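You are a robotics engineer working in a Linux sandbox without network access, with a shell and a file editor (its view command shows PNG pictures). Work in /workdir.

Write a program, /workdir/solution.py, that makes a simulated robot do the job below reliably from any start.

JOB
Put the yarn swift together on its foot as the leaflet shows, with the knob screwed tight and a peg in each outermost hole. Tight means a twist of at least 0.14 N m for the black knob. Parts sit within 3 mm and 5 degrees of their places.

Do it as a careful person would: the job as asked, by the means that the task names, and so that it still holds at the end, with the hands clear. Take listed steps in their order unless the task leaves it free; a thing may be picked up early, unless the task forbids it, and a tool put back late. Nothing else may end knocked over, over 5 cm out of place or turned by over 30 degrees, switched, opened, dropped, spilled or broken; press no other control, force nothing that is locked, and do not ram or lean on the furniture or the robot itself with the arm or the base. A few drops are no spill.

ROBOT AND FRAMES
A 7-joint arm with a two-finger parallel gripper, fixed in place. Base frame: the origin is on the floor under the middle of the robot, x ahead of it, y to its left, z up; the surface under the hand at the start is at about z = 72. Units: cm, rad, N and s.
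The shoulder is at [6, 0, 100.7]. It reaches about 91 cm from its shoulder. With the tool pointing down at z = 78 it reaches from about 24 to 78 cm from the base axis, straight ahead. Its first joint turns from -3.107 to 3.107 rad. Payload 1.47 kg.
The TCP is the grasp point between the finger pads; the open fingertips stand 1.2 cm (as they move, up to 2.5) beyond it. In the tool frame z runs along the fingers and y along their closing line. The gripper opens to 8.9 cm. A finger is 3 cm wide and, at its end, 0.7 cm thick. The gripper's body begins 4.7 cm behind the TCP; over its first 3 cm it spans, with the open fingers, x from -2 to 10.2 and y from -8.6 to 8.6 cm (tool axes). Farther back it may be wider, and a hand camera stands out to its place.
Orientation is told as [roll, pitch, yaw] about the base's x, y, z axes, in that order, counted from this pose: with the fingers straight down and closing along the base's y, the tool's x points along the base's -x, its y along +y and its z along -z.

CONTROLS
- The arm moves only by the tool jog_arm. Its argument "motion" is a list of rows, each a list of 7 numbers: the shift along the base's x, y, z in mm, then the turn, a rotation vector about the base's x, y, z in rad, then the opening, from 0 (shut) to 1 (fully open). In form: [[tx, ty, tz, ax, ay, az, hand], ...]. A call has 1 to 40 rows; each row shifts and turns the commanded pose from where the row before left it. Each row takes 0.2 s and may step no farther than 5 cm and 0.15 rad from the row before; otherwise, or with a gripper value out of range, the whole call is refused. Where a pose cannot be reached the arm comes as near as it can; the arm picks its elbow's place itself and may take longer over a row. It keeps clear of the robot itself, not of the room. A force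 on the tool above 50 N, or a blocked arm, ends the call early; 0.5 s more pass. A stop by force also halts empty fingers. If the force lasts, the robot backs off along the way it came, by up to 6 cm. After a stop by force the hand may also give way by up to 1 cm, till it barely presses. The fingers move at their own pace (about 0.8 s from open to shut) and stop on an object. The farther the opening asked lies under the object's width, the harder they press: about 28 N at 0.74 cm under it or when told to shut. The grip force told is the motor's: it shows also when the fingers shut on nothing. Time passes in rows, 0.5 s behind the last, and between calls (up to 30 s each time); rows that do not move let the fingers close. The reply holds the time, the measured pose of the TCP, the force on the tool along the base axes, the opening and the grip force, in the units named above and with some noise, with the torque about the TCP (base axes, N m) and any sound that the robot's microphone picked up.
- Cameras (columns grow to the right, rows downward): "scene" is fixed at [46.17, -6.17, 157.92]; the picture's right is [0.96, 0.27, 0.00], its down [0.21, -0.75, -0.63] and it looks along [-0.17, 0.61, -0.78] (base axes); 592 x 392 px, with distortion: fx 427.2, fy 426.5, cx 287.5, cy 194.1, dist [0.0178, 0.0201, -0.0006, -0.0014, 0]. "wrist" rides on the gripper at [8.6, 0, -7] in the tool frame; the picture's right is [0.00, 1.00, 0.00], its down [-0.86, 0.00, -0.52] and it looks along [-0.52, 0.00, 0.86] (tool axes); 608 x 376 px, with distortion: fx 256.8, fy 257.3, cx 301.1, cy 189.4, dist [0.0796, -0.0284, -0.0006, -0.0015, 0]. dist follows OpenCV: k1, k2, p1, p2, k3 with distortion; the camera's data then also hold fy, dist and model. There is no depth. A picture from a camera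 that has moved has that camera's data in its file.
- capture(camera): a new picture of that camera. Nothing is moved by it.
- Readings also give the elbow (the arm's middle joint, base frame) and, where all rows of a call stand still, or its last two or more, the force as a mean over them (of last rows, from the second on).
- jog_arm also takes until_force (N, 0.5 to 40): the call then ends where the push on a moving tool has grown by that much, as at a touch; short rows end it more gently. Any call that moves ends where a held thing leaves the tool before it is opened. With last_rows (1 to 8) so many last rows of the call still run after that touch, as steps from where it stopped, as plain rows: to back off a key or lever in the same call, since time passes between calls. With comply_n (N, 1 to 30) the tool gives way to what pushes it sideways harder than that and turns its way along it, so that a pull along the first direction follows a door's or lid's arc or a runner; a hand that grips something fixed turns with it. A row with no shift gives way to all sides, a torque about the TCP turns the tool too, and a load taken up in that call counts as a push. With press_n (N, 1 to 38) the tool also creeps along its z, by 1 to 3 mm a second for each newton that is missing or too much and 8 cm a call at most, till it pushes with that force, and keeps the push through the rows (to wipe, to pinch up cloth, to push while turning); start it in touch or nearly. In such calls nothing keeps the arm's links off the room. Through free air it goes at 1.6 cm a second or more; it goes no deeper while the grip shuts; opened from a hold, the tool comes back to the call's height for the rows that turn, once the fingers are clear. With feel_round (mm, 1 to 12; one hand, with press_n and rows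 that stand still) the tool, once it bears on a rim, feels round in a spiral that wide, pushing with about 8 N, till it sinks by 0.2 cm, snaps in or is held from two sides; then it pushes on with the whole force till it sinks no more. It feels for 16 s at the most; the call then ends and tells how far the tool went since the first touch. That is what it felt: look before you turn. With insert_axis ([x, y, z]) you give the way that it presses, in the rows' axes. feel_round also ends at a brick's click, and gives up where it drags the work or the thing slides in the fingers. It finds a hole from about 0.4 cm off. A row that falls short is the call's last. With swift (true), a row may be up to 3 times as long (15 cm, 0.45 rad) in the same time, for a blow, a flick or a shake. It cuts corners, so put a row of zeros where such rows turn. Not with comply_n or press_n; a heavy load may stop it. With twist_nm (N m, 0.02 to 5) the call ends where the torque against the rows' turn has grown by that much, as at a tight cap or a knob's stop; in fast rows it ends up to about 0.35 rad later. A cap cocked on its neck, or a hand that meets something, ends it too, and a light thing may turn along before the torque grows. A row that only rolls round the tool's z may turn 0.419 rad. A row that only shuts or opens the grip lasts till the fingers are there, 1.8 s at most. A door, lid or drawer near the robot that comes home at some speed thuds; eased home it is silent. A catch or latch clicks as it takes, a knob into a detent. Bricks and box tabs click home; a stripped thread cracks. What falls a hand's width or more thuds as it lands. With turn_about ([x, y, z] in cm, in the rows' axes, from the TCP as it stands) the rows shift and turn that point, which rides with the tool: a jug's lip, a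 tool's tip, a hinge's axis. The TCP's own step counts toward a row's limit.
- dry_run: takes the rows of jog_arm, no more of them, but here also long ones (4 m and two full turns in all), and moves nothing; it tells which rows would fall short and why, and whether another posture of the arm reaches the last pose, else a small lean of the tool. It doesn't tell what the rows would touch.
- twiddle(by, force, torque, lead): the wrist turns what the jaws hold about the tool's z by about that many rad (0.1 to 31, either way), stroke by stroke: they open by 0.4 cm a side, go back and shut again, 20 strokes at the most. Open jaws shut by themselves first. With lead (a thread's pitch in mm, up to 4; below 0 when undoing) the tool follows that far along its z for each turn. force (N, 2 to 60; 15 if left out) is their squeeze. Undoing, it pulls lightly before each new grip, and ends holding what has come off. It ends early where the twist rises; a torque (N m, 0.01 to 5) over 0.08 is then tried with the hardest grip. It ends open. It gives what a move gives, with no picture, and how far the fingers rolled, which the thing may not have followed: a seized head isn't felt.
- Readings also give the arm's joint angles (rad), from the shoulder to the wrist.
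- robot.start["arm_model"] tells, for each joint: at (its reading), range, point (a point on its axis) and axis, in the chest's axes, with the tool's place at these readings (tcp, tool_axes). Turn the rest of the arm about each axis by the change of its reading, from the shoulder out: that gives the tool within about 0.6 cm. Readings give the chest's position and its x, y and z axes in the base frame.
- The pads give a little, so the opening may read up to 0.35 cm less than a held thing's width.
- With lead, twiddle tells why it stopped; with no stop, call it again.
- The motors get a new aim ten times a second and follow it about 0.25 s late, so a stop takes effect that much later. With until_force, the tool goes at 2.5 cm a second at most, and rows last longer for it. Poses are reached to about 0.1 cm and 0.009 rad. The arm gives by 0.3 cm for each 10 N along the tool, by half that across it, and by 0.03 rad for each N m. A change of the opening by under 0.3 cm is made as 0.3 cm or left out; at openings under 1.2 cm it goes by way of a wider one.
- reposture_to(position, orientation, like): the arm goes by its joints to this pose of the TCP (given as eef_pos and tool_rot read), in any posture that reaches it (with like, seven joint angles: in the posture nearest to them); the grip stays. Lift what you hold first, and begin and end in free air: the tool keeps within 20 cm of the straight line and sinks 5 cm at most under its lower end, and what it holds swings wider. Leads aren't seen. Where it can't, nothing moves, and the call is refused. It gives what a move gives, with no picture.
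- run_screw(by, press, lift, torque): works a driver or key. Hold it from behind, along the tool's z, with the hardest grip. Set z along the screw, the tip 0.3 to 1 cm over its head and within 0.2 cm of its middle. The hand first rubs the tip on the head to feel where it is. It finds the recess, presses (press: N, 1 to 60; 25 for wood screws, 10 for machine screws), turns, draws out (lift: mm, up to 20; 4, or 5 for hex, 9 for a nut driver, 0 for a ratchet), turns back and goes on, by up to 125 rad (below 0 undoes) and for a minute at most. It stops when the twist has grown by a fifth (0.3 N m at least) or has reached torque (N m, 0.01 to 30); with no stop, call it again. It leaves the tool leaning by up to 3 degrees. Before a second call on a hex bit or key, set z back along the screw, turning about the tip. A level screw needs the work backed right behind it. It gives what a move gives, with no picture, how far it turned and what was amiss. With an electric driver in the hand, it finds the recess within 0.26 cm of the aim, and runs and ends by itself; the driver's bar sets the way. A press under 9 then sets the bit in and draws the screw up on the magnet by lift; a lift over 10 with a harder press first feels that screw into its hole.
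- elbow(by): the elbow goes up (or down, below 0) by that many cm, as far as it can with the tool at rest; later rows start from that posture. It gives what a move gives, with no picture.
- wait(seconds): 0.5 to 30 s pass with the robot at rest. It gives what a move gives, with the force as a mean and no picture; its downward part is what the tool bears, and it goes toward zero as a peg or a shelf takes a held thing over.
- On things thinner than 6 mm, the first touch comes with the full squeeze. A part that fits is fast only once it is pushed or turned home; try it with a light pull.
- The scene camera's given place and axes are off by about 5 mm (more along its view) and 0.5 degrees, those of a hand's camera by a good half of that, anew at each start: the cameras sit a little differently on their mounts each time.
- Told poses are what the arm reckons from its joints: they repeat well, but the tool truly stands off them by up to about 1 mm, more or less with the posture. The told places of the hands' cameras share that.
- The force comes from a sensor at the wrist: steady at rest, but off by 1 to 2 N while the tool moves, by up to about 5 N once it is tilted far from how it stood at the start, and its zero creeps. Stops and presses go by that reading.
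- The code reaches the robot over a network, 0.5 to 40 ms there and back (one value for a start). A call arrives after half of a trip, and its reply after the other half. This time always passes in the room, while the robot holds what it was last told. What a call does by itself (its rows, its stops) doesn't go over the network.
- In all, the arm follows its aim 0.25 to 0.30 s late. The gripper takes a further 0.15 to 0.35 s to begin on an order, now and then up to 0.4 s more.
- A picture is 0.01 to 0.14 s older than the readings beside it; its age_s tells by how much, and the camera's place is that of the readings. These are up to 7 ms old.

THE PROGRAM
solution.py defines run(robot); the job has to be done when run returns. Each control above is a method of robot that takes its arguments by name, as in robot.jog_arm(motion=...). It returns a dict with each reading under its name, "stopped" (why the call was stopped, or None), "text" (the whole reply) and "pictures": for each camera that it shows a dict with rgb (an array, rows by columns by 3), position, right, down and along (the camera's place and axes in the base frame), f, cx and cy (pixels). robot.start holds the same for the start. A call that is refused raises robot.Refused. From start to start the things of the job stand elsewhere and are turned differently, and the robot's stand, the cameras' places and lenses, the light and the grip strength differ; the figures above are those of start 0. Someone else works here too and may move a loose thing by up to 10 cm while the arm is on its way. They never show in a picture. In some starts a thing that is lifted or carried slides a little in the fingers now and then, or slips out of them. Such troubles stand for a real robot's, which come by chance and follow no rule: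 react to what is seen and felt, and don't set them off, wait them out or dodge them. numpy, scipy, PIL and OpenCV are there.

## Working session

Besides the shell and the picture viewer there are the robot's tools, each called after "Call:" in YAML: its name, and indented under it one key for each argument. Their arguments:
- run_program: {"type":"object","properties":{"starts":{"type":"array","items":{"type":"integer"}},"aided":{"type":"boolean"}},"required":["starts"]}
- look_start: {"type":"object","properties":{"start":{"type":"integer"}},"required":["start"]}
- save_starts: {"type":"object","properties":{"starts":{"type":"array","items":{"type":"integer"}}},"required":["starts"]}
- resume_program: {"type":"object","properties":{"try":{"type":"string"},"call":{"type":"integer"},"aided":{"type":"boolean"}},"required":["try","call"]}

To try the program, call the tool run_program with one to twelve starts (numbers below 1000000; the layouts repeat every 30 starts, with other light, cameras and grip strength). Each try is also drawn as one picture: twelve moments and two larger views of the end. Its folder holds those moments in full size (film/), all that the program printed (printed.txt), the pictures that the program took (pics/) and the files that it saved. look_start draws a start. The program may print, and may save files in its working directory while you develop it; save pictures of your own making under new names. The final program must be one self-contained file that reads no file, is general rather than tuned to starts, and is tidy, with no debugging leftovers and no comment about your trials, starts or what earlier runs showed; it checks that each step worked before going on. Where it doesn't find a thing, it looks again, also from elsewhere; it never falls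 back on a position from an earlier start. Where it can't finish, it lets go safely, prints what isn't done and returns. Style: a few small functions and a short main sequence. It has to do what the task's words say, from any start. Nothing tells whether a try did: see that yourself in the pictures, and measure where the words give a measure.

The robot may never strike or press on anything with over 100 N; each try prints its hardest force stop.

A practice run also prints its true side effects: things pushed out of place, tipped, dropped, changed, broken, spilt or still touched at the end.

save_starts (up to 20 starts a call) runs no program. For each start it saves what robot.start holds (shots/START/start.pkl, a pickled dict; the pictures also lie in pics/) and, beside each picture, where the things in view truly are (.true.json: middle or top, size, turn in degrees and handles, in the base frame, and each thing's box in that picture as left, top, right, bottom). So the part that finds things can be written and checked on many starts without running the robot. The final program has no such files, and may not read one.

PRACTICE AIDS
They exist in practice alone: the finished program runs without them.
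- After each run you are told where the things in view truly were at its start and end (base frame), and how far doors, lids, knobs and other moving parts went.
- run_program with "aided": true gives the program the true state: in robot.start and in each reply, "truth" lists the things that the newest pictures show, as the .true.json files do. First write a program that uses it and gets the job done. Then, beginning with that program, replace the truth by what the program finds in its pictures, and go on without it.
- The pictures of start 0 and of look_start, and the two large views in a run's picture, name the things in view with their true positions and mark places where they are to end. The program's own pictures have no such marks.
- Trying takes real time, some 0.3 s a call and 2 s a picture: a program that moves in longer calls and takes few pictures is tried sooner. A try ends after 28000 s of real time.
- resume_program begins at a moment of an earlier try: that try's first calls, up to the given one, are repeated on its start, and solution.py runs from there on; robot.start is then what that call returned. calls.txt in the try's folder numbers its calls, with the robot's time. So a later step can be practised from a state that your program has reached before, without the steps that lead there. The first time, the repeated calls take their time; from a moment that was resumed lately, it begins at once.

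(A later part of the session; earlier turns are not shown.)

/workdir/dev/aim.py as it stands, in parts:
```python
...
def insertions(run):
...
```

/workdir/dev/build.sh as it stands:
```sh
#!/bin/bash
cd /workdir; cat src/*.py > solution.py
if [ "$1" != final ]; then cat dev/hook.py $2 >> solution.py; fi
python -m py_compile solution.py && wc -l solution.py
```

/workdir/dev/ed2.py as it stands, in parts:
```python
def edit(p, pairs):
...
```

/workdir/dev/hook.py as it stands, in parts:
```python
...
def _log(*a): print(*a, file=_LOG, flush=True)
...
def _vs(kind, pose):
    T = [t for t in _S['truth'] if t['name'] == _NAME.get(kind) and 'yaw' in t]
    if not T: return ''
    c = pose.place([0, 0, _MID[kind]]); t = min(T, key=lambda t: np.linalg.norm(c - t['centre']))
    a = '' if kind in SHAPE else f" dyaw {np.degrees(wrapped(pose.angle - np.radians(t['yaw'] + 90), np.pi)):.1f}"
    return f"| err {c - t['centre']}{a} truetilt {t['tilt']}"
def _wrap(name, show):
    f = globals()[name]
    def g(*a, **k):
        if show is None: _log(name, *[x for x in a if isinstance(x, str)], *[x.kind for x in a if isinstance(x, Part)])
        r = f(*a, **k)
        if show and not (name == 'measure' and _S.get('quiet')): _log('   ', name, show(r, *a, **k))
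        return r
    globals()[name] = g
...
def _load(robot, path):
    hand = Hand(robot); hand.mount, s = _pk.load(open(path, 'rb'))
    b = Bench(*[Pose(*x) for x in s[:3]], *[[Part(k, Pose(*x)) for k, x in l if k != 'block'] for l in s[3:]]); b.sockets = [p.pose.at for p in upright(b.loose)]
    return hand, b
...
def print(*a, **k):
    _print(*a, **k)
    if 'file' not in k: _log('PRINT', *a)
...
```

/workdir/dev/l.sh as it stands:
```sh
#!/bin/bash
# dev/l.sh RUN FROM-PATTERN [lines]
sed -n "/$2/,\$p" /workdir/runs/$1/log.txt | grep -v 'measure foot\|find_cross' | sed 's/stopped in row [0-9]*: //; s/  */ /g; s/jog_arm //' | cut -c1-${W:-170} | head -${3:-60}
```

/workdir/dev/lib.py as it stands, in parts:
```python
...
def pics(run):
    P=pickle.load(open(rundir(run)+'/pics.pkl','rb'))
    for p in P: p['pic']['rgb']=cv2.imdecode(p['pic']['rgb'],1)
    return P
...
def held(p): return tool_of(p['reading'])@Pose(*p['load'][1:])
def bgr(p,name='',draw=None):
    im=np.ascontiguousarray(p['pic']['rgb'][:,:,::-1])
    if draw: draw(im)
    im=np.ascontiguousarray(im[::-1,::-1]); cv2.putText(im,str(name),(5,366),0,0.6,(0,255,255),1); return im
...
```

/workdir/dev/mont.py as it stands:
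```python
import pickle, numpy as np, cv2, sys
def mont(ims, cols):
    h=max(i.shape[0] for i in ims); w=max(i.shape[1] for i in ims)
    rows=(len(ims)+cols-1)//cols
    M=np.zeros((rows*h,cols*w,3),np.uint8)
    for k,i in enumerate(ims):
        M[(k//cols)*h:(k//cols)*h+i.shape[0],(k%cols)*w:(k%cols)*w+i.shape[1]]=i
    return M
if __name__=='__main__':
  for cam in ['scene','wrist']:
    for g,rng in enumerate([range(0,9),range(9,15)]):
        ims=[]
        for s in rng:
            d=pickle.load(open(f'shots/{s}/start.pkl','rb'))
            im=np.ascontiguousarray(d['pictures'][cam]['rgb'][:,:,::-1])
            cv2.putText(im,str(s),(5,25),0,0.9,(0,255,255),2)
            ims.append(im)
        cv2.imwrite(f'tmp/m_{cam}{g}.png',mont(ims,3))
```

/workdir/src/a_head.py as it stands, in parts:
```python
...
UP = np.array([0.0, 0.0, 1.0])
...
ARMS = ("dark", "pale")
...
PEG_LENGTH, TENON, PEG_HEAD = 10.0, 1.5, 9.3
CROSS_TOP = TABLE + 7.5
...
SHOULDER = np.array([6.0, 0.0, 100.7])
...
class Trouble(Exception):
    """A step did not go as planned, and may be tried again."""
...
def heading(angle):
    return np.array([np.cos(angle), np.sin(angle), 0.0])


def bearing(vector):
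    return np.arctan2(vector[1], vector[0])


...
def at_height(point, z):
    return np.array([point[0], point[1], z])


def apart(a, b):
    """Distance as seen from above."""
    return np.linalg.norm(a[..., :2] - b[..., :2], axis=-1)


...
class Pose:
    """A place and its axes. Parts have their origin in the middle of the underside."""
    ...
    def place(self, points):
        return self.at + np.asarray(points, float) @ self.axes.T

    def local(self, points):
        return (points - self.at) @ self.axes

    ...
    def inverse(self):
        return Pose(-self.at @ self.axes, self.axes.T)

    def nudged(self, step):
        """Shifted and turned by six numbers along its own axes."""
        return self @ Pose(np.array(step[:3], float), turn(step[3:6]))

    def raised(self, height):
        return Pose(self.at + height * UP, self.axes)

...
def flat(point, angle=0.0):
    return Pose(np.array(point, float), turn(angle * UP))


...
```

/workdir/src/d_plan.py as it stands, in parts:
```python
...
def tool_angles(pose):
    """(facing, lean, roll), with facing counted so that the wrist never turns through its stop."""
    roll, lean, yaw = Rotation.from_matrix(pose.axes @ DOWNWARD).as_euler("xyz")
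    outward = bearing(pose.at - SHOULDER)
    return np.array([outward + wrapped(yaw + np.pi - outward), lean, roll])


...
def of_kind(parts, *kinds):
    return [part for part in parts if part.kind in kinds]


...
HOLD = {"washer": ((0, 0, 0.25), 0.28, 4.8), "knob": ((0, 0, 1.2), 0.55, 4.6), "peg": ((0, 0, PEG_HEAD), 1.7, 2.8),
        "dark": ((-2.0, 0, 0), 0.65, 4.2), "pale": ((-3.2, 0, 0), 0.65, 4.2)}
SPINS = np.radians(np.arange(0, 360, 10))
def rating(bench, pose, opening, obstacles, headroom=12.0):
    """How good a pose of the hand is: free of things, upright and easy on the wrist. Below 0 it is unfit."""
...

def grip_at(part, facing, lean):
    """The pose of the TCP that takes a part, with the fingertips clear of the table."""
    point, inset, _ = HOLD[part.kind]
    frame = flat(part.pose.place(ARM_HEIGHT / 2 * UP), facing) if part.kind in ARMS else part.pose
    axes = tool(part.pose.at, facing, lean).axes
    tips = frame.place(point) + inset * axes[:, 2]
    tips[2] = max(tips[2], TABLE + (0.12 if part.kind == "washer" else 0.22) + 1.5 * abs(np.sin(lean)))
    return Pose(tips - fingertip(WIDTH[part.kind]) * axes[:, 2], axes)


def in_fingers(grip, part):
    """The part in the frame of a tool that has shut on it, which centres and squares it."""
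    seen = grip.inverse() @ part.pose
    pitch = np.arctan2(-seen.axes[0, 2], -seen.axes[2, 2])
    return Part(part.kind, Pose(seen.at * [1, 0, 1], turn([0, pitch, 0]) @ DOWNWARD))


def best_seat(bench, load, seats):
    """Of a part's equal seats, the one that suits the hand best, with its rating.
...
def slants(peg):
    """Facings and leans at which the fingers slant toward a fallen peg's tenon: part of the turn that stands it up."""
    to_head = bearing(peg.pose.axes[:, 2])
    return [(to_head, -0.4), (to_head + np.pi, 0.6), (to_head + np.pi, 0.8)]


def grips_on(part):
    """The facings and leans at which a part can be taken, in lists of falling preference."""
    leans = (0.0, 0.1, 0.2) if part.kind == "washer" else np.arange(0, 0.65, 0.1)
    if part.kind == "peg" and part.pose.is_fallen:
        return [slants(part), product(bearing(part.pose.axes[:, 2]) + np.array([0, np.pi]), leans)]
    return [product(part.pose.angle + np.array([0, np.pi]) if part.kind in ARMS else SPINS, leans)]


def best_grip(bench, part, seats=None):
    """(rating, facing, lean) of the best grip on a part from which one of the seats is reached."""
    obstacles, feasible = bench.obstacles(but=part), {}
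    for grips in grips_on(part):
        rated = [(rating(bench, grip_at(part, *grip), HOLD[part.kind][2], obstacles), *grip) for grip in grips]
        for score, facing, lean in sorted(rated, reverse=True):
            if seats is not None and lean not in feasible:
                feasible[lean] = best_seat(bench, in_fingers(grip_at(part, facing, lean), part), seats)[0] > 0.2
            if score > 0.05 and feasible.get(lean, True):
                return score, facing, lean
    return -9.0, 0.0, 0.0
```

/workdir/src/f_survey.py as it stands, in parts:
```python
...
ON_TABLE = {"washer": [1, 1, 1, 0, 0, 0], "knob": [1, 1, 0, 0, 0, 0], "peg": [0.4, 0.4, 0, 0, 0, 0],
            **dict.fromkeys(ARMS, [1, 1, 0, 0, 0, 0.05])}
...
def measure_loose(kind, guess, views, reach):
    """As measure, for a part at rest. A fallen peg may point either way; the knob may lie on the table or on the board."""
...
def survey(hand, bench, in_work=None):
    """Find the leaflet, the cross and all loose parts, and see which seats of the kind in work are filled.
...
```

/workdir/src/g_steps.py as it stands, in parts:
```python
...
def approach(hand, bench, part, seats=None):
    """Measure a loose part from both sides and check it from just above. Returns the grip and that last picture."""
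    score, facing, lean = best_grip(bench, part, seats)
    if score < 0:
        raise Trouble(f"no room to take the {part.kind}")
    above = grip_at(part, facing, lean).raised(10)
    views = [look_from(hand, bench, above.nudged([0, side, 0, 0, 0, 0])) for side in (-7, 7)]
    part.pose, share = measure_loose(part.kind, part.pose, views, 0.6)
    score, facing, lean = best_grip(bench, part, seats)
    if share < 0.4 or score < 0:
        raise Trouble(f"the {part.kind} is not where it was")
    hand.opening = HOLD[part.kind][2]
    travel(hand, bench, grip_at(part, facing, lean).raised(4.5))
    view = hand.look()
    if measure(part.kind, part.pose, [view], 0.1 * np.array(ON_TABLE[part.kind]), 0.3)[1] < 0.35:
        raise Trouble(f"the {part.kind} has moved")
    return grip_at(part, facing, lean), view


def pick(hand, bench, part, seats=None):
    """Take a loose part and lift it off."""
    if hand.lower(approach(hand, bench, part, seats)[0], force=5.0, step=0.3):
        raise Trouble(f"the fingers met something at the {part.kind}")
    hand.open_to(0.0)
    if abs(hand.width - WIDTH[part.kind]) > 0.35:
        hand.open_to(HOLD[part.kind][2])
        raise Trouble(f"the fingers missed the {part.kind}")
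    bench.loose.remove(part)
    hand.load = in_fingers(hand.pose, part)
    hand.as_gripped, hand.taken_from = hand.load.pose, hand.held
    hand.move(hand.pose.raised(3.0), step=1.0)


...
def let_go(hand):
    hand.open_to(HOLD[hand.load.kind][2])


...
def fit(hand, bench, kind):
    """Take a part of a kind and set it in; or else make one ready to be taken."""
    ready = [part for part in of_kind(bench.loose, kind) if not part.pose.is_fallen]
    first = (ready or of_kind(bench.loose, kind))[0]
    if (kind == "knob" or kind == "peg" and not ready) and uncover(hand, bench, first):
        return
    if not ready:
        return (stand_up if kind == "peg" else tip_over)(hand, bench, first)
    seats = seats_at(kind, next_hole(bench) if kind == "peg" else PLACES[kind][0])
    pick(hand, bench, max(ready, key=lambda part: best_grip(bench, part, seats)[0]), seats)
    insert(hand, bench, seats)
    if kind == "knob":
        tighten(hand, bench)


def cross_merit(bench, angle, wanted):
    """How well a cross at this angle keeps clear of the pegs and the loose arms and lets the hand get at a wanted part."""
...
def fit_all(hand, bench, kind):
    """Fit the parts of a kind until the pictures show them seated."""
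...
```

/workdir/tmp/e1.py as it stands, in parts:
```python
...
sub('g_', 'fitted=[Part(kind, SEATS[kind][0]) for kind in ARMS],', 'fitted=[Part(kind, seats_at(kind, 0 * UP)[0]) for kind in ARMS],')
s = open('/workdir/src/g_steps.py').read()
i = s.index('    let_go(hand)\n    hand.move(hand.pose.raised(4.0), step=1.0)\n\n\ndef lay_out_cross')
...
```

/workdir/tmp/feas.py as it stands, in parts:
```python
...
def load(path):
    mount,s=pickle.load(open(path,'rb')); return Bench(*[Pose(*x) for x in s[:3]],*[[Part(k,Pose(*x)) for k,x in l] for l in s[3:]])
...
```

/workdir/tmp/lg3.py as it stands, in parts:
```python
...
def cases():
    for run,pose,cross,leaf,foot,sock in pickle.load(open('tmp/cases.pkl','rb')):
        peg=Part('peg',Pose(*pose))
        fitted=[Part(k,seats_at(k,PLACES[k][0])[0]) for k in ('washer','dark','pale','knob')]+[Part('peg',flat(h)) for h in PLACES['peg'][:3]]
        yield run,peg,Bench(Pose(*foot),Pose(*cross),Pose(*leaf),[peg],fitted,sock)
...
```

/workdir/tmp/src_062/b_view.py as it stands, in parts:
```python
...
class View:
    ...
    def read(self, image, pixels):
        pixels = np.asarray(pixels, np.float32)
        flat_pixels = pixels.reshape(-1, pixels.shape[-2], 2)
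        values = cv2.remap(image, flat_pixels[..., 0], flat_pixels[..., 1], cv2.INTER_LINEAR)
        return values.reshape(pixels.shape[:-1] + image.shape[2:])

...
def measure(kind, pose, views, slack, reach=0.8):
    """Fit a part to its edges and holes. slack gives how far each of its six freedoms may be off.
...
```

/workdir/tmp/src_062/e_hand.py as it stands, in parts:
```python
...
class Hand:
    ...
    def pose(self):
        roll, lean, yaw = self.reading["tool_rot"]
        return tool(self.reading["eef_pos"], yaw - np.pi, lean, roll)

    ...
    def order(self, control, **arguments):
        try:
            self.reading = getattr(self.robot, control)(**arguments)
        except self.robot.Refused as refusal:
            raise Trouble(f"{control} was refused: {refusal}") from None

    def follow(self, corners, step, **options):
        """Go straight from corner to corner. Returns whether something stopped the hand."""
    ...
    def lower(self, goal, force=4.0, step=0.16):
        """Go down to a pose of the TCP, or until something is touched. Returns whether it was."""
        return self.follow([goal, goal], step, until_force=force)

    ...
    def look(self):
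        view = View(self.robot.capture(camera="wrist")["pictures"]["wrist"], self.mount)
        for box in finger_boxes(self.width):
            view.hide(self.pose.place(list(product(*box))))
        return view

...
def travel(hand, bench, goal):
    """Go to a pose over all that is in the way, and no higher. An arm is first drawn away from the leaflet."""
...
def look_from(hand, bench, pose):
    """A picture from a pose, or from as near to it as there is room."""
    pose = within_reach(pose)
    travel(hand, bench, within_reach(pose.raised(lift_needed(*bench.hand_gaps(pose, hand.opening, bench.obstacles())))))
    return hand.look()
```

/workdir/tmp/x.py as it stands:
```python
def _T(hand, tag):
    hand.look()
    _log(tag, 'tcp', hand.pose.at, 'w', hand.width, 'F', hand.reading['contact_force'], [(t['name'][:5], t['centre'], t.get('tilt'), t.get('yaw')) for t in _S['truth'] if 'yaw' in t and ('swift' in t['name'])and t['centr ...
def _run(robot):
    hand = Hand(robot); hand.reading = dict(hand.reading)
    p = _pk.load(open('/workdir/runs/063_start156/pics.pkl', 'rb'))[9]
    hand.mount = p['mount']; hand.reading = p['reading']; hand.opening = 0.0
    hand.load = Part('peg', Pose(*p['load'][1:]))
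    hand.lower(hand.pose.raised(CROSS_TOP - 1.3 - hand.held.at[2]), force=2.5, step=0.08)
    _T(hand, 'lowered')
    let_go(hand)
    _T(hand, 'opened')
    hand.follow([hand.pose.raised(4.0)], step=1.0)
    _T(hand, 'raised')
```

```bash
cd /workdir && cut -c1-330 runs/064_start156/log.txt
```

```text
  [1] jog_arm t=640.5 [26.3, 29.38, 88.26] F [0.3, -0.2, 0.3] w 1.64    
  [2] pic 0 [26.3, 29.38, 88.26] [0.004, -0.016, -0.78]
lowered tcp [26.3  29.38 88.26] w 1.64 F [0.3, -0.2, 0.3] [('dark ', [37.8, 40.7, 78.6], 0, 45.0), ('pale ', [37.8, 40.7, 78.6], 0, -45.0), ('swift', [26.4, 29.3, 83.2], 1, 126.0), ('swift', [49.3, 52.2, 83.0], 0, 89.0)]
    let_go peg [26.4  29.28 78.16] F [0.3, -0.2, 0.3]
  [4] pic 1 [26.3, 29.38, 88.26] [0.002, -0.016, -0.78]
opened tcp [26.3  29.38 88.26] w 2.79 F [0.3, -0.2, 0.3] [('dark ', [37.8, 40.7, 78.6], 0, 45.0), ('pale ', [37.8, 40.7, 78.6], 0, -45.0), ('swift', [26.4, 29.3, 83.0], 0, 126.0), ('swift', [49.3, 52.2, 83.0], 0, 89.0)]
  [6] pic 2 [26.29, 29.33, 92.24] [0.004, -0.016, -0.78]
raised tcp [26.29 29.33 92.24] w 2.79 F [0.1, -0.1, 0.0] [('dark ', [37.8, 40.7, 78.6], 0, 45.0), ('pale ', [37.8, 40.7, 78.6], 0, -45.0), ('swift', [26.4, 29.3, 83.0], 0, 126.0), ('swift', [49.3, 52.2, 83.0], 0, 89.0)]
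real 6 cpu 0 calls 6 pics 3
```

```bash
cd /workdir && python - <<'E'
s=open('tmp/x.py').read()
s=s.replace("    hand.lower(hand.pose.raised(CROSS_TOP - 1.3 - hand.held.at[2]), force=2.5, step=0.08)\n","    hand.reading = robot.start\n")
open('tmp/x.py','w').write(s)
E
dev/build.sh dev tmp/x.py
```

```text
1519 solution.py
```

Call:
resume_program:
  try: "063_start156"
  call: 223
  aided: true

```text
start 156: the program ran to its end; ended at 644 s after 5 calls; force stops 0; side effects: none; picture: runs/065_start156/film.png
truly, at the start (base frame, cm): brass washer middle [47.7, 22.3, 73.4], turned -36.0 degrees; dark swift arm middle [25.3, 56.4, 72.9], turned -45.0 degrees; pale swift arm middle [23.8, 64.3, 72.9], turned -42.0 degrees; swift peg middle [59.2, 34.9, 77.5], turned -36.0 degrees; swift peg middle [56.1, 37.1, 77.5], turned -36.0 degrees; swift peg middle [56.9, 31.8, 77.5], turned -36.0 degrees; swift peg middle [53.9, 34.0, 77.5], turned -36.0 degrees; black knob middle [39.5, 31.2, 73.0], turned -159.0 degrees; peg board middle [50.3, 26.0, 73.0], turned -36.0 degrees
truly, at the end (base frame, cm): dark swift arm middle [37.8, 40.7, 78.6], turned 45.0 degrees; pale swift arm middle [37.8, 40.7, 78.6], turned -45.0 degrees; swift peg middle [26.4, 29.3, 83.0], turned 126.0 degrees; swift peg middle [56.1, 37.1, 77.5], turned -36.0 degrees; swift peg middle [37.2, 33.5, 72.9], turned -113.0 degrees; swift peg middle [49.3, 52.2, 83.0], turned 89.0 degrees; black knob middle [37.8, 40.7, 80.6], turned 177.0 degrees; peg board middle [50.3, 26.0, 73.0], turned -36.0 degrees; leaflet middle [60.3, 56.5, 85.3], turned -42.0 degrees
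```

```bash
cd /workdir && cut -c1-330 runs/065_start156/log.txt
```

```text
  [1] pic 0 [26.3, 29.39, 88.23] [0.001, -0.016, -0.78]
lowered tcp [26.3  29.39 88.23] w 1.64 F [0.1, -0.3, 0.4] [('dark ', [37.8, 40.7, 78.6], 0, 45.0), ('pale ', [37.8, 40.7, 78.6], 0, -45.0), ('swift', [26.4, 29.3, 83.2], 1, 126.0), ('swift', [49.3, 52.2, 83.0], 0, 89.0)]
    let_go peg [26.38 29.27 78.13] F [0.1, -0.3, 0.4]
  [3] pic 1 [26.3, 29.39, 88.23] [0.001, -0.016, -0.78]
opened tcp [26.3  29.39 88.23] w 2.79 F [0.0, -0.3, 0.5] [('dark ', [37.8, 40.7, 78.6], 0, 45.0), ('pale ', [37.8, 40.7, 78.6], 0, -45.0), ('swift', [26.4, 29.3, 83.0], 0, 126.0), ('swift', [49.3, 52.2, 83.0], 0, 89.0)]
  [5] pic 2 [26.32, 29.38, 92.24] [0.003, -0.016, -0.78]
raised tcp [26.32 29.38 92.24] w 2.79 F [0.0, -0.1, 0.1] [('dark ', [37.8, 40.7, 78.6], 0, 45.0), ('pale ', [37.8, 40.7, 78.6], 0, -45.0), ('swift', [26.4, 29.3, 83.0], 0, 126.0), ('swift', [49.3, 52.2, 83.0], 0, 89.0)]
real 4 cpu 0 calls 5 pics 3
```

```bash
cd /workdir
python - <<'E'
import sys
sys.path.insert(0,'dev'); from ed2 import edit
edit('src/g_steps.py', [('''    first = (ready or of_kind(bench.loose, kind))[0]
''','''    first = ready[0] if ready else max(of_kind(bench.loose, kind), key=lambda part: best_grip(bench, part)[0])
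''')])
E
cat > tmp/drop.py <<'E'

_wrap('best_way', lambda r, *a: (r[0].at, tool_angles(r[0])))
_wrap('best_grip', lambda r, bench, part, *a: f'{np.round(r, 2)}' if part.pose.is_fallen else '')
_wrap('held_peg', lambda r, hand, view: f'{r.at} tilt {np.degrees(r.tilt):.1f} {_vs("peg", r)}')
_ins = insert
def insert(hand, bench, seats):
    if hand.load.kind == 'peg':
        rng = _S.setdefault('rng', np.random.default_rng(int(abs(hand.mount[0]) * 1e6)))
        _S.setdefault('k', rng.integers(1, 5)); _S['pegs'] = _S.get('pegs', 0) + 1
        if _S['pegs'] == _S['k']:
            goal = (bench.cross @ seats[0] @ hand.load.pose.inverse()).raised(4)
            way = goal.at - hand.pose.at; t = rng.uniform(min(6 / np.linalg.norm(way), 0.5), 0.7)
            travel(hand, bench, Pose(at_height(hand.pose.at + t * way, goal.at[2] + 1), hand.pose.axes))
            let_go(hand); _log('DROPPED', _S['n']); hand.order('wait', seconds=2.0); raise Trouble('let go on purpose')
    _ins(hand, bench, seats)
E
cat tmp/drop.py > tmp/x.py; cat >> tmp/x.py <<'E'
def _run(robot):
    hand, bench = _load(robot, '/workdir/tmp/st.pkl')
    survey(hand, bench, 'peg')
    try: fit_all(hand, bench, 'peg')
    except Stuck as s: print(s)
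E
grep 'STATE peg' runs/062_start1{62,63,64,80}/log.txt; cp runs/062_start162/state_peg.pkl tmp/st.pkl; dev/build.sh dev tmp/x.py
```

```text
runs/062_start162/log.txt:STATE peg 130
runs/062_start163/log.txt:STATE peg 133
runs/062_start164/log.txt:STATE peg 138
runs/062_start180/log.txt:STATE peg 136
1525 solution.py
```

Call:
resume_program:
  try: "062_start162"
  call: 130
  aided: true

```text
start 162: the program ran to its end; ended at 1351 s after 413 calls; force stops 0; side effects: none; picture: runs/066_start162/film.png
truly, at the start (base frame, cm): brass washer middle [44.4, 31.4, 73.4], turned -56.0 degrees; dark swift arm middle [27.9, 68.3, 72.9], turned -46.0 degrees; pale swift arm middle [29.6, 80.0, 72.9], turned 130.0 degrees; swift peg middle [59.5, 39.2, 77.5], turned -56.0 degrees; swift peg middle [57.4, 42.3, 77.5], turned -56.0 degrees; swift peg middle [56.4, 37.1, 77.5], turned -56.0 degrees; swift peg middle [54.2, 40.2, 77.5], turned -56.0 degrees; black knob middle [49.0, 34.4, 73.4], turned 39.0 degrees
truly, at the end (base frame, cm): dark swift arm middle [37.8, 47.8, 78.6], turned 8.0 degrees; pale swift arm middle [37.8, 47.8, 78.6], turned 97.0 degrees; swift peg middle [53.9, 49.9, 83.0], turned -170.0 degrees; swift peg middle [21.7, 45.7, 83.0], turned -69.0 degrees; swift peg middle [35.7, 63.9, 83.0], turned -98.0 degrees; swift peg middle [39.9, 31.7, 83.0], turned -89.0 degrees; black knob middle [37.8, 47.7, 80.6], turned 69.0 degrees; peg board middle [48.4, 33.6, 73.0], turned -55.0 degrees; leaflet middle [59.5, 60.6, 85.3], turned -46.0 degrees; light switch rocker middle [74.6, 64.7, 119.3], turned to 7.0 degrees (shut -7.0, open 7.0)
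truly, parts that move: light switch rocker turns from -7 (shut) to 7 (open) degrees: 7 at the start, 7 to 7 on the way, 7 at the end
let go on purpose; looking again
the peg has slid in the fingers; looking again
the peg has slid in the fingers; looking again
the peg has slid in the fingers; looking again
the peg has slid in the fingers; looking again
the peg has slid in the fingers; looking again
the peg has slid in the fingers; looking again
the peg has slid in the fingers; looking again
the peg has slid in the fingers; looking again
```

```bash
cd /workdir && grep -n 'DROPPED\|PRINT\|stand_up\|swing_cross\|thud' runs/066_start162/log.txt | cut -c1-150 | head -30; grep -v 'best_grip *$' runs/066_start162/log.txt > /tmp/l.txt; cp /tmp/l.txt runs/066_start162/log.txt; W=200 dev/l.sh 066_start162 stand_up 45
```

```text
182:  [116] jog_arm t=701.4 [56.07, 45.85, 93.25] F [-0.5, -0.1, -1.1] w 2.76  ['heard: thud']  
183:DROPPED 116
185:PRINT let go on purpose; looking again
224:PRINT the peg has slid in the fingers; looking again
262:PRINT the peg has slid in the fingers; looking again
300:PRINT the peg has slid in the fingers; looking again
338:PRINT the peg has slid in the fingers; looking again
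376:PRINT the peg has slid in the fingers; looking again
414:PRINT the peg has slid in the fingers; looking again
452:PRINT the peg has slid in the fingers; looking again
505:PRINT the peg has slid in the fingers; looking again
547:stand_up peg
581:stand_up peg
stand_up peg
pick peg
 best_grip [0.71 0.54 0.1 ]
 [343] pic 104 [43.86, 45.85, 84.92] [-0.005, 0.101, -2.606]
 [345] pic 105 [51.13, 33.84, 84.9] [0.004, 0.101, -2.606]
 measure peg [55.55 44.66 72.98] ang -59.2 tilt 90.3 moved [-0.01 0.05 0.01] share 1.00 views 2 | err [ 0.06 -0. 0.06] truetilt 90
 measure peg [46.93 39.53 72.96] ang 120.6 tilt 89.9 moved [-0.05 0.04 0.05] share 0.69 views 2 | err [ 0.03 -0.02 0.07] truetilt 90
 best_grip [0.71 0.54 0.1 ]
 [347] pic 106 [47.49, 39.84, 79.29] [0.0, 0.099, -2.604]
 measure peg [55.55 44.67 72.98] ang -59.2 tilt 90.3 moved [-0. 0.01 -0.01] share 0.99 views 1 | err [0.05 0. 0.05] truetilt 90
 [348] t=1201.4 [47.49, 39.86, 74.86] F [-1.2, 0.0, -0.8] w 2.85 
 best_way (array([20.2 , 55.62, 74.86]), array([-0.34, 0.1 , 0. ]))
put_down
 [352] t=1214.8 [20.18, 55.63, 74.85] F [-0.9, -0.2, 1.0] w 1.68 
 let_go peg [29.05 52.6 72.95] F [-0.9, -0.2, 1.0]
survey peg
 [356] pic 107 [21.11, 59.28, 105.96] [-0.002, 0.005, -0.8]
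 [358] pic 108 [37.23, 51.15, 106.07] [0.005, 0.117, -2.367]
 [360] pic 109 [48.29, 32.69, 105.95] [-0.007, 0.002, 2.341]
 measure cross [37.87 47.7 77.7 ] ang 97.5 tilt 0.0 moved [0.01 0.02 0. ] share 0.75 views 3 | err [ 0.07 -0.1 0. ] truetilt 0
 measure peg [35.78 63.82 78.06] ang 97.5 tilt 0.3 moved [0.02 0.05 0.06] share 0.90 views 3 | err [ 0.05 -0.09 0.06] truetilt 0
 is_seated True peg
 measure peg [21.77 45.69 78.09] ang 97.5 tilt 0.3 moved [-0.04 0.09 0.09] share 0.95 views 3 | err [ 0.04 -0.02 0.09] truetilt 0
 is_seated True peg
 measure peg [39.96 31.7 78.07] ang 97.5 tilt 0.0 moved [-0.01 0.06 0.07] share 0.89 views 3 | err [ 0.06 -0. 0.07] truetilt 0
 is_seated True peg
 measure peg [53.73 49.44 78.3 ] ang 97.5 tilt 0.5 moved [-0.2 -0.37 0.3 ] share 0.08 views 3 | err [13.86 17.77 0.3 ] truetilt 0
 is_seated False peg
 sight peg [29.14 52.62 72.95] [-0. -0.11 0.02] ;
 best_grip [ 0.76 2.82 -0.4 ]
 best_grip [ 0.76 2.82 -0.4 ]
 best_grip [ 0.76 2.82 -0.4 ]
stand_up peg
pick peg
 best_grip [ 0.76 2.82 -0.4 ]
 [363] pic 110 [17.9, 49.15, 85.14] [0.003, -0.406, -0.319]
 [365] pic 111 [22.17, 62.26, 85.14] [-0.002, -0.398, -0.318]
 measure peg [29.13 52.71 72.96] ang -108.1 tilt 90.2 moved [-0.01 0.09 0.01] share 1.00 views 2 | err [-0.02 -0.03 0.04] truetilt 90
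 measure peg [19.05 56.02 72.91] ang 71.8 tilt 89.7 moved [-0.6 0.27 0.01] share 0.80 views 2 | err [-0.6 0.16 0.03] truetilt 90
 best_grip [ 0.76 2.83 -0.4 ]
 [367] pic 112 [20.01, 55.71, 79.58] [0.002, -0.4, -0.316]
 measure peg [29.13 52.71 72.96] ang -108.1 tilt 90.2 moved [-0. -0. 0.01] share 1.00 views 1 | err [-0.02 -0.04 0.05] truetilt 90
 [368] t=1256.8 [20.04, 55.67, 75.05] F [-0.6, 0.2, -0.7] w 2.79 
 best_way (array([55.17, 35.28, 82.04]), array([0.87, 1.17, 0. ]))
put_down
```

```bash
cd /workdir && F='measure peg.*views 3\|is_seated\|measure cross\|\] pic'; W=190 dev/l.sh 066_start162 DROPPED 400 | grep -v "$F" | awk '/measure peg/{c++; if(c>3) next} !/measure peg/{c=0} {print}' | head -42; echo ...; W=190 dev/l.sh 066_start162 'best_way (array(.55.17' 14
```

```text
DROPPED 116
 [117] wait t=704.0 [56.07, 45.85, 93.25] F [-0.5, -0.2, -1.1] w 2.76 
PRINT let go on purpose; looking again
survey peg
 sight peg [56.2 45.86 72.5 ] [-0. 0.06 0.5 ] ;
pick peg
 measure peg [56.2 45.9 72.5] ang 0.0 tilt 0.0 moved [0. 0.03 0. ] share 0.81 views 2 | err [-0. 0.1 0.5] truetilt 0
 measure peg [56.19 45.91 72.5 ] ang 0.0 tilt 0.0 moved [-0. 0.01 0. ] share 0.72 views 1 | err [-0.01 0.11 0.5 ] truetilt 0
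 [131] t=737.7 [56.25, 45.78, 82.59] F [-0.6, 0.1, -1.2] w 2.76 
insert
 measure peg [54.07 48.68 81.74] ang -82.6 tilt 0.2 moved [-0.07 0.04 -0.26] share 0.92 views 1 | err [-0.01 0.19 0.24] truetilt 0
 held_peg [54.07 48.68 81.74] tilt 0.2 | err [-0.01 0.19 0.24] truetilt 0
 measure peg [54.05 48.81 82. ] ang -82.6 tilt 0.8 moved [-0.08 0.17 -0. ] share 0.75 views 1 | err [-0.02 0.24 0.5 ] truetilt 0
 centred_on_hole [53.88 49.84 78. ] shift [ 0.01 -0. 0. ] False
 sight_hole [53.9 49.84 78. ] shift [ 0.03 -0. 0. ]
 peg at [0.01 0.01 1.86] face 90 arms [[77.7, 79.5], [77.7, 79.5]] pegs [(84.4, 0), (83.0, 0), (83.0, 0), (83.0, 0)]
 measure peg [53.91 49.76 79.56] ang -82.7 tilt 0.9 moved [-0.08 -0.01 -0.3 ] share 0.93 views 1 | err [0.01 0.04 0.16] truetilt 0
 held_peg [53.91 49.76 79.56] tilt 0.9 | err [0.01 0.04 0.16] truetilt 0
PRINT the peg has slid in the fingers; looking again
put_down
 measure peg [56.47 44.66 76.31] ang -79.7 tilt 1.1 moved [-0.04 0.05 -0.28] share 0.94 views 1 | err [0.05 0.15 0.21] truetilt 1
 held_peg [56.47 44.66 76.31] tilt 1.1 | err [0.05 0.15 0.21] truetilt 1
 centred_on_hole [56.21 45.9 72.5 ] shift [0. 0. 0.] True
 [148] t=766.6 [56.22, 45.69, 82.93] F [-0.8, 0.0, -1.3] w 1.71 
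 let_go peg [56.2 45.9 72.57] F [-0.8, 0.0, -1.3]
survey peg
 sight peg [56.26 45.83 72.5 ] [0.06 0.03 0.5 ] ;
pick peg
 measure peg [56.24 45.89 72.5 ] ang 0.0 tilt 0.0 moved [-0.02 0.07 0. ] share 0.81 views 2 | err [0.04 0.09 0.5 ] truetilt 1
 measure peg [56.22 45.9 72.5 ] ang 0.0 tilt 0.0 moved [-0.02 0.01 0. ] share 0.67 views 1 | err [0.02 0.1 0.5 ] truetilt 1
 [163] t=802.2 [56.22, 45.8, 82.6] F [-0.9, -0.1, -1.3] w 2.76 
insert
 measure peg [54.05 48.59 81.68] ang -82.2 tilt 1.0 moved [-0.04 -0.01 -0.35] share 0.92 views 1 | err [0. 0.05 0.17] truetilt 1
 held_peg [54.05 48.59 81.68] tilt 1.0 | err [0. 0.05 0.17] truetilt 1
PRINT the peg has slid in the fingers; looking again
put_down
 measure peg [56.38 44.67 76.05] ang -80.4 tilt 0.8 moved [-0.03 -0.04 -0.34] share 0.92 views 1 | err [-0.02 0.13 0.14] truetilt 1
 held_peg [56.38 44.67 76.05] tilt 0.8 | err [-0.02 0.13 0.14] truetilt 1
 centred_on_hole [56.22 45.89 72.5 ] shift [0. 0. 0.] True
 [178] t=829.5 [56.22, 45.61, 82.85] F [-0.4, 0.0, -1.1] w 1.71 
 let_go peg [56.24 45.84 72.41] F [-0.4, 0.0, -1.1]
survey peg
...
 best_way (array([55.17, 35.28, 82.04]), array([0.87, 1.17, 0. ]))
put_down
 [372] pic 113 [54.47, 34.24, 86.04] [0.0, 1.171, -2.267]
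 measure peg [55.92 35.89 76.6 ] ang -129.9 tilt 0.2 moved [0.1 0.04 0.11] share 0.91 views 1 | err [ 0.1 -0.01 0.1 ] truetilt 0
 held_peg [55.92 35.89 76.6 ] tilt 0.2 | err [ 0.1 -0.01 0.1 ] truetilt 0
 centred_on_hole [56.53 36.91 72.5 ] shift [0. 0. 0.] True
 [378] t=1280.5 [55.09, 35.3, 82.06] F [-0.2, 0.3, 0.2] w 1.71 TOUCH 
 let_go peg [56.55 36.96 72.62] F [-0.2, 0.3, 0.2]
survey peg
 [382] pic 114 [21.04, 59.16, 105.97] [0.0, 0.002, -0.797]
 [384] pic 115 [37.1, 51.19, 106.07] [-0.003, 0.122, -2.367]
 [386] pic 116 [48.34, 32.69, 105.99] [0.002, -0.005, 2.342]
 measure cross [37.87 47.7 77.7 ] ang 97.5 tilt 0.0 moved [0.01 0.02 0. ] share 0.75 views 3 | err [ 0.07 -0.1 0. ] truetilt 0
 measure peg [35.78 63.82 78.02] ang 97.5 tilt 0.3 moved [0.01 0.06 0.02] share 0.90 views 3 | err [ 0.05 -0.09 0.02] truetilt 0
```

```bash
cd /workdir && cat tmp/lg3.py | head -50; echo ------; cat tmp/lg4.py | head -40
```

```text
import sys; sys.path.insert(0,'dev')
from lib import *
def cases():
    for run,pose,cross,leaf,foot,sock in pickle.load(open('tmp/cases.pkl','rb')):
        peg=Part('peg',Pose(*pose))
        fitted=[Part(k,seats_at(k,PLACES[k][0])[0]) for k in ('washer','dark','pale','knob')]+[Part('peg',flat(h)) for h in PLACES['peg'][:3]]
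        yield run,peg,Bench(Pose(*foot),Pose(*cross),Pose(*leaf),[peg],fitted,sock)
if __name__=='__main__':
  for run,peg,b in cases():
    th=bearing(peg.pose.axes[:,2]); out=[]
    for hs,mis,op in (((6.5,),(0,),2.8),((6.5,4.2),(0,),2.2),((6.5,4.2,9.8,0.8),(0,),2.2),((6.5,4.2),(0,-.25,.25),2.8)):
        best=(-9,)
        for d in range(-40,50,10):
            t=replace(b,cross=flat(b.cross.at,b.cross.angle+np.radians(d))); ob=t.obstacles(but=peg)
            for h in hs:
                pp=Part('peg',peg.pose.nudged([0,0,h-6.5,0,0,0]))
                for m in mis:
                  for f in (0,np.pi):
                    for l in (-.4,-.2,0,.2,.4,.6,.8):
                        best=max(best,(round(rating(t,grip_at(pp,th+f+m,l),op,ob,5),2),d,h,int(f),l,m))
        out.append(' '.join(map(str,best)))
    c=peg.pose.place([0,0,5])
    print(run[5:],f"r{apart(c,b.foot.at):.0f} leaf{b.leaflet.local(c)[0]:.1f} ang{np.degrees(wrapped(th-b.leaflet.angle)):.0f} blk{apart(c,np.mean(b.sockets,0)):.0f}",' | '.join(out))
------
import sys; sys.path.insert(0,'tmp')
from lg3 import *
for run,peg,b in cases():
    now=b.cross.angle; t0=time.time()
    angles=[now]+([now+np.radians(d) for d in range(-90,91,5) if abs(d)>=10] if cross_merit(b,now,peg)<0.5 else [])
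    a=max(angles,key=lambda a:cross_merit(b,a,peg)-.1*abs(a-now)); b.cross=flat(b.cross.at,a)
    print(run[5:],round(np.degrees(a-now)),np.round(best_grip(b,peg),2),round(cross_merit(b,a,peg),2),round(time.time()-t0,1))
```

```bash
cd /workdir && python - <<'E'
import sys
sys.path.insert(0,'dev'); from ed2 import edit
edit('src/d_plan.py', [
('''def grip_at(part, facing, lean):
    """The pose of the TCP that takes a part, with the fingertips clear of the table."""''',
'''def grip_at(part, facing, lean, along=0.0):
    """The pose of the TCP that takes a part, shifted along its axis if need be, with the fingertips clear of the table."""'''),
('''    tips = frame.place(point) + inset * axes[:, 2]
''','''    tips = frame.place(point + along * UP) + inset * axes[:, 2]
'''),
(('def grips_on(part):','    return -9.0, 0.0, 0.0'),'''def grips_on(part):
    """The ways of taking a part, as grip_at wants them, in lists of falling preference."""
    leans = (0.0, 0.1, 0.2) if part.kind == "washer" else np.arange(0, 0.65, 0.1)
    if part.kind == "peg" and part.pose.is_fallen:
        return [slants(part), product(bearing(part.pose.axes[:, 2]) + np.array([0, np.pi]), leans, (0.0, 0.8, -8.0, -8.8))]
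    return [product(part.pose.angle + np.array([0, np.pi]) if part.kind in ARMS else SPINS, leans)]


def best_grip(bench, part, seats=None):
    """The rating and the pose of the best grip on a part from which one of the seats is reached."""
    obstacles, feasible = bench.obstacles(but=part), {}
    for ways in grips_on(part):
        grips = [(grip_at(part, *way), way[1]) for way in ways]
        rated = [(rating(bench, grip, HOLD[part.kind][2], obstacles), grip, lean) for grip, lean in grips]
        for score, grip, lean in sorted(rated, key=lambda choice: -choice[0]):
            if seats is not None and lean not in feasible:
                feasible[lean] = best_seat(bench, in_fingers(grip, part), seats)[0] > 0.2
            if score > 0.05 and feasible.get(lean, True):
                return score, grip
'''),
])
print(open('src/d_plan.py').read()[-600:])
E
```

```text
stacles, feasible = bench.obstacles(but=part), {}
    for ways in grips_on(part):
        grips = [(grip_at(part, *way), way[1]) for way in ways]
        rated = [(rating(bench, grip, HOLD[part.kind][2], obstacles), grip, lean) for grip, lean in grips]
        for score, grip, lean in sorted(rated, key=lambda choice: -choice[0]):
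            if seats is not None and lean not in feasible:
                feasible[lean] = best_seat(bench, in_fingers(grip, part), seats)[0] > 0.2
            if score > 0.05 and feasible.get(lean, True):
                return score, grip
    return -9.0, 0.0, 0.0
```

```bash
cd /workdir && python - <<'E'
import sys
sys.path.insert(0,'dev'); from ed2 import edit
edit('src/d_plan.py', [
('''    return -9.0, 0.0, 0.0''','''    return -9.0, None'''),
('''        return [slants(part), product(bearing(part.pose.axes[:, 2]) + np.array([0, np.pi]), leans, (0.0, 0.8, -8.0, -8.8))]
''','''        facings, to_shoulder = bearing(part.pose.axes[:, 2]) + np.array([0, np.pi]), TENON + 0.2 - PEG_HEAD
        return [slants(part), product(facings, leans, (0.0, to_shoulder)), product(facings, [0.0], (0.9, to_shoulder - 0.9))]
'''),
])
edit('src/g_steps.py', [
(('    score, facing, lean = best_grip(bench, part, seats)\n    if score < 0:','def pick('),'''    grip = best_grip(bench, part, seats)[1]
    if grip is None:
        raise Trouble(f"no room to take the {part.kind}")
    views = [look_from(hand, bench, grip.raised(10).nudged([0, side, 0, 0, 0, 0])) for side in (-7, 7)]
    part.pose, share = measure_loose(part.kind, part.pose, views, 0.6)
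    grip = best_grip(bench, part, seats)[1]
    if share < 0.4 or grip is None:
        raise Trouble(f"the {part.kind} is not where it was")
    hand.opening = HOLD[part.kind][2]
    travel(hand, bench, grip.raised(4.5))
    view = hand.look()
    if measure(part.kind, part.pose, [view], 0.1 * np.array(ON_TABLE[part.kind]), 0.3)[1] < 0.35:
        raise Trouble(f"the {part.kind} has moved")
    return grip, view


'''),
])
E
cat > tmp/lg4.py <<'E'
import sys; sys.path.insert(0,'tmp')
from lg3 import *
def solve(b,peg):
    now=b.cross.angle
    angles=[now]+([now+np.radians(d) for d in range(-90,91,10) if abs(d)>=10] if cross_merit(b,now,peg)<0.5 else [])
    a=max(angles,key=lambda a:cross_merit(b,a,peg)-.1*abs(a-now)); b.cross=flat(b.cross.at,a)
    s,g=best_grip(b,peg)
    return round(np.degrees(a-now)),round(s,2),None if g is None else (round(tool_angles(g)[1],1),round(peg.pose.local(g.at)[2],1))
if __name__=='__main__':
  for run,peg,b in cases():
    t0=time.time(); c=peg.pose.place([0,0,5])
    print(run[5:],f"r{apart(c,b.foot.at):.0f} leaf{b.leaflet.local(c)[0]:.1f} sh{apart(c,SHOULDER):.0f}",solve(b,peg),round(time.time()-t0,1))
E
python tmp/lg4.py
```

```text
033_start10 r20 leaf-5.6 sh71 (-20, -9.0, None) 0.2
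033_start2 r16 leaf-32.3 sh42 (0, np.float64(0.9), (np.float64(0.1), np.float64(1.6))) 0.1
033_start2 r35 leaf-29.8 sh59 (0, np.float64(0.77), (np.float64(-0.4), np.float64(9.6))) 0.0
035_start35 r21 leaf-21.0 sh60 (0, np.float64(0.87), (np.float64(0.0), np.float64(9.2))) 0.0
035_start35 r17 leaf-2.7 sh78 (-90, np.float64(0.38), (np.float64(0.4), np.float64(9.6))) 0.1
035_start39 r32 leaf-17.3 sh65 (0, np.float64(0.69), (np.float64(0.6), np.float64(9.7))) 0.0
035_start39 r17 leaf-10.6 sh60 (-30, np.float64(0.75), (np.float64(-0.4), np.float64(9.6))) 0.1
035_start39 r14 leaf-31.8 sh36 (-10, np.float64(0.68), (np.float64(0.2), np.float64(9.5))) 0.3
040_start38 r17 leaf-18.1 sh60 (-30, np.float64(0.99), (np.float64(0.2), np.float64(1.8))) 0.1
040_start41 r13 leaf-13.3 sh60 (20, np.float64(1.06), (np.float64(0.0), np.float64(1.7))) 0.4
040_start60 r16 leaf-1.3 sh69 (0, -9.0, None) 0.3
040_start60 r15 leaf-5.5 sh68 (10, np.float64(0.75), (np.float64(0.1), np.float64(9.4))) 0.3
040_start60 r19 leaf-35.7 sh34 (-10, np.float64(0.76), (np.float64(-0.4), np.float64(9.6))) 0.2
057_start152 r13 leaf-16.0 sh58 (-30, np.float64(1.04), (np.float64(0.0), np.float64(1.7))) 0.4
062_start156 r7 leaf-23.1 sh46 (40, np.float64(0.09), (np.float64(-0.4), np.float64(9.6))) 0.3
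```

```bash
cd /workdir && cat > tmp/wraps.py <<'E'

_wrap('best_way', lambda r, *a: (r[0].at, tool_angles(r[0])))
_ap = approach
def approach(hand, bench, part, seats=None):
    r = _ap(hand, bench, part, seats)
    if part.pose.is_fallen: _log('    grip', np.round(rating(bench, r[0], 2.8, bench.obstacles(but=part)), 2), 'lean', np.round(tool_angles(r[0])[1], 1), 'h', np.round(part.pose.local(r[0].at)[2], 1))
    return r
E
cat > tmp/resume_peg.py <<'E'
def _run(robot):
    hand, bench = _load(robot, '/workdir/tmp/st.pkl')
    survey(hand, bench, 'peg')
    try: fit_all(hand, bench, 'peg')
    except Stuck as s: print(s)
E
python - <<'E'
s=open('/workdir/tmp/drop.py').read()
s=s[s.index('_ins = insert'):]
a=s.index("            way = goal.at"); b=s.index("    _ins(hand")
s=s[:a]+'''            way = goal.at - hand.pose.at; t = rng.uniform(0.0, 0.5); z = goal.at[2] + 1
            travel(hand, bench, Pose(at_height(hand.pose.at + t * way, z), hand.pose.axes))
            hand.opening, hand.load = 2.8, None
            hand.follow([Pose(hand.pose.at + 6 * heading(bearing(way)), hand.pose.axes)], 1.2); _log('DROPPED', _S['n']); hand.order('wait', seconds=2.0); raise Trouble('let go on purpose')
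'''+s[b:]
open('/workdir/tmp/drop.py','w').write(s)
E
cat tmp/wraps.py tmp/resume_peg.py > tmp/x.py; cp runs/062_start156/state_peg.pkl tmp/st.pkl; dev/build.sh dev tmp/x.py
cat > dev/p.sh <<'E'
#!/bin/bash
# dev/p.sh RUN: the story of the pegs in short
sed -n '/STATE peg/,$p' /workdir/runs/$1/log.txt | grep 'PRINT\|^stand_up\|swing_cross\|  grip \|best_way\|thud\|DROPPED\|drop_in\|sight peg\|let_go peg.* 7[2-7]\.[0-9 ]*\] F\|Error\|stopped' | sed 's/stopped in row [0-9]*: //; s/  */ /g; s/jog_arm //; s/array//g' | uniq | cut -c1-${W:-150} | head -${2:-60}
E
chmod +x dev/p.sh
```

```text
1518 solution.py
```

Call:
resume_program:
  try: "062_start156"
  call: 198
  aided: true

```text
start 156: the program ran to its end; ended at 992 s after 148 calls; force stops 0; side effects: sw peg0 on the floor; sw peg3 on the floor; picture: runs/067_start156/film.png
truly, at the start (base frame, cm): brass washer middle [47.7, 22.3, 73.4], turned -36.0 degrees; dark swift arm middle [25.3, 56.4, 72.9], turned -45.0 degrees; pale swift arm middle [23.8, 64.3, 72.9], turned -42.0 degrees; swift peg middle [59.2, 34.9, 77.5], turned -36.0 degrees; swift peg middle [56.1, 37.1, 77.5], turned -36.0 degrees; swift peg middle [56.9, 31.8, 77.5], turned -36.0 degrees; swift peg middle [53.9, 34.0, 77.5], turned -36.0 degrees; black knob middle [39.5, 31.2, 73.0], turned -159.0 degrees; peg board middle [50.3, 26.0, 73.0], turned -36.0 degrees
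truly, at the end (base frame, cm): dark swift arm middle [37.9, 40.7, 78.6], turned 59.0 degrees; pale swift arm middle [37.9, 40.7, 78.6], turned -32.0 degrees; swift peg middle [28.7, 60.1, 72.9], turned -25.0 degrees; swift peg middle [37.2, 33.5, 72.9], turned -113.0 degrees; black knob middle [37.8, 40.7, 80.6], turned 180.0 degrees; peg board middle [50.3, 26.0, 73.0], turned -36.0 degrees; leaflet middle [60.3, 56.5, 85.3], turned -42.0 degrees
the fingers met something at the peg; looking again
not found: peg
```

```bash
cd /workdir && dev/p.sh 067_start156 40
```

```text
 drop_in True
 sight peg [32.37 35.55 73. ] [-0.22 0.1 0.06] ; [56. 37.15 72.5 ] [-0.1 0.05 0. ] ;
 drop_in True
 sight peg [32.41 35.57 73.01] [-0.2 0.09 0.07] ;
 best_way (([46.7 , 31.75, 80.57]), ([-0.79, 0. , 0. ]))
 swing_cross 159.97067172493917
 sight peg [32.4 35.48 73.03] [-0.19 0.06 0.07] ;
 best_way (([49.49, 36.04, 80.57]), ([-0.38, 0. , 0. ]))
 swing_cross 173.50684897634756
 sight peg [32.39 35.44 73.03] [-0.19 0.04 0.08] ;
 best_way (([50.25, 38.94, 80.57]), ([-0.14, 0. , 0. ]))
 swing_cross 162.01137339686838
 sight peg [32.36 35.48 73.04] [-0.22 0.08 0.08] ;
 best_way (([49.83, 37.1 , 80.57]), ([-0.29, 0. , 0. ]))
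 swing_cross 173.59938082950987
 sight peg [32.35 35.43 72.99] [-0.21 0.06 0.05] ;
 best_way (([50.22, 38.82, 80.57]), ([-0.15, 0. , 0. ]))
 swing_cross 161.47981781264198
 sight peg [32.4 35.49 73.07] [-0.18 0.07 0.09] ;
stand_up peg
 grip 0.29 lean -0.4 h 9.6
 [123] t=920.7 [41.47, 31.88, 75.58] F [0.1, -0.3, 2.2] w 2.79 TOUCH 
PRINT the fingers met something at the peg; looking again
 [124] t=922.6 [41.43, 31.84, 79.54] F [0.3, -0.4, -0.1] w 2.76 ['heard: thud'] 
 [125] t=930.2 [20.09, 51.26, 105.99] F [0.3, -0.2, 0.1] w 8.84 ['heard: thud, thud, thud'] 
 sight peg [26.5 55.55 73.03] [-0.06 -0.03 0.08] ; [32.42 35.59 73.02] [-0.19 0.1 0.07] ;
 sight peg [26.5 55.55 73.02] [-0.05 -0.03 0.07] ; [32.45 35.55 73.01] [-0.16 0.07 0.07] ;
 sight peg [26.57 55.55 73.03] [ 0. -0.03 0.07] ; [32.44 35.54 73.09] [-0.17 0.07 0.11] ;
 sight peg [26.52 55.55 73.02] [-0.04 -0.02 0.08] ; [32.44 35.62 73.01] [-0.18 0.12 0.06] ;
PRINT not found: peg
```

```bash
cd /workdir && ls runs/067_start156/film runs/067_start156/pics | head -30; grep -n -B8 -A3 'fingers met' runs/067_start156/log.txt | cut -c1-170; python - <<'E'
import sys; sys.path.insert(0,'dev')
from lib import *
P=pics('067_start156')
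k=[i for i,p in enumerate(P) if 117<=p['n']<=127]; print(k)
ims=[bgr(P[i],i) for i in k[:4]]
cv2.imwrite('tmp/a.png',np.vstack([np.hstack(ims[:2]),np.hstack(ims[2:4])]))
for i in k[2:4]: print(i,[(t['name'][:9],t['centre'],t.get('tilt'),t.get('yaw')) for t in P[i]['truth'] if 'yaw' in t and ('peg' in t['name'] or 'arm' in t['name'])])
E
```

```text
runs/067_start156/film:
00_587s.png
01_620s.png
02_653s.png
03_689s.png
04_730s.png
05_769s.png
06_769s.png
07_809s.png
08_852s.png
09_899s.png
10_948s.png
11_992s.png

runs/067_start156/pics:
237_wrist.json
237_wrist.png
239_wrist.json
239_wrist.png
241_wrist.json
241_wrist.png
243_wrist.json
243_wrist.png
245_wrist.json
245_wrist.png
247_wrist.json
247_wrist.png
253_wrist.json
253_wrist.png
259_wrist.json
208-  [118] pic 38 [43.96, 38.29, 85.1] [-0.003, -0.401, 2.749]
209-  [120] pic 39 [38.56, 25.35, 85.16] [-0.003, -0.4, 2.749]
210-    measure peg [32.53 35.55 72.93] ang 66.9 tilt 90.1 moved [ 0.12  0.06 -0.14] share 0.89 views 2 | err [-0.07  0.1   0.02] truetilt 90
211-    measure peg [42.13 31.47 72.87] ang -112.9 tilt 89.1 moved [ 0.5  -0.18 -0.05] share 0.70 views 2 | err [ 0.33 -0.09  0.04] truetilt 90
212-  [122] pic 40 [41.39, 31.78, 79.53] [0.005, -0.401, 2.733]
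213-    measure peg [32.53 35.55 72.92] ang 66.9 tilt 90.1 moved [-0.   -0.   -0.01] share 0.84 views 1 | err [-0.07  0.1   0.01] truetilt 90
214-    grip 0.29 lean -0.4 h 9.6
215-  [123] jog_arm t=920.7 [41.47, 31.88, 75.58] F [0.1, -0.3, 2.2] w 2.79 stopped in row 17: TOUCH   
216:PRINT the fingers met something at the peg; looking again
217-  [124] jog_arm t=922.6 [41.43, 31.84, 79.54] F [0.3, -0.4, -0.1] w 2.76  ['heard: thud']  
218-survey peg
219-  [125] jog_arm t=930.2 [20.09, 51.26, 105.99] F [0.3, -0.2, 0.1] w 8.84  ['heard: thud, thud, thud']  
[38, 39, 40, 41]
40 [('dark swif', [37.8, 40.6, 78.6], 0, 71.0), ('pale swif', [37.8, 40.6, 78.6], 0, -17.0), ('swift peg', [33.1, 25.1, 83.0], 0, 148.0), ('swift peg', [22.4, 45.9, 83.0], 0, -7.0), ('swift peg', [37.2, 33.5, 72.9], 90, -113.0), ('swift peg', [42.4, 56.2, 83.0], 0, 117.0), ('peg board', [50.3, 26.0, 73.0], 0, -36.0)]
41 [('dark swif', [37.9, 40.7, 78.6], 0, 59.0), ('pale swif', [37.9, 40.7, 78.6], 0, -32.0), ('swift peg', [20.6, -13.5, 0.9], 90, 49.0), ('swift peg', [28.7, 60.1, 72.9], 90, -25.0), ('swift peg', [37.2, 33.5, 72.9], 90, -113.0), ('swift peg', [-7.5, 76.7, 0.9], 90, 133.0)]
```

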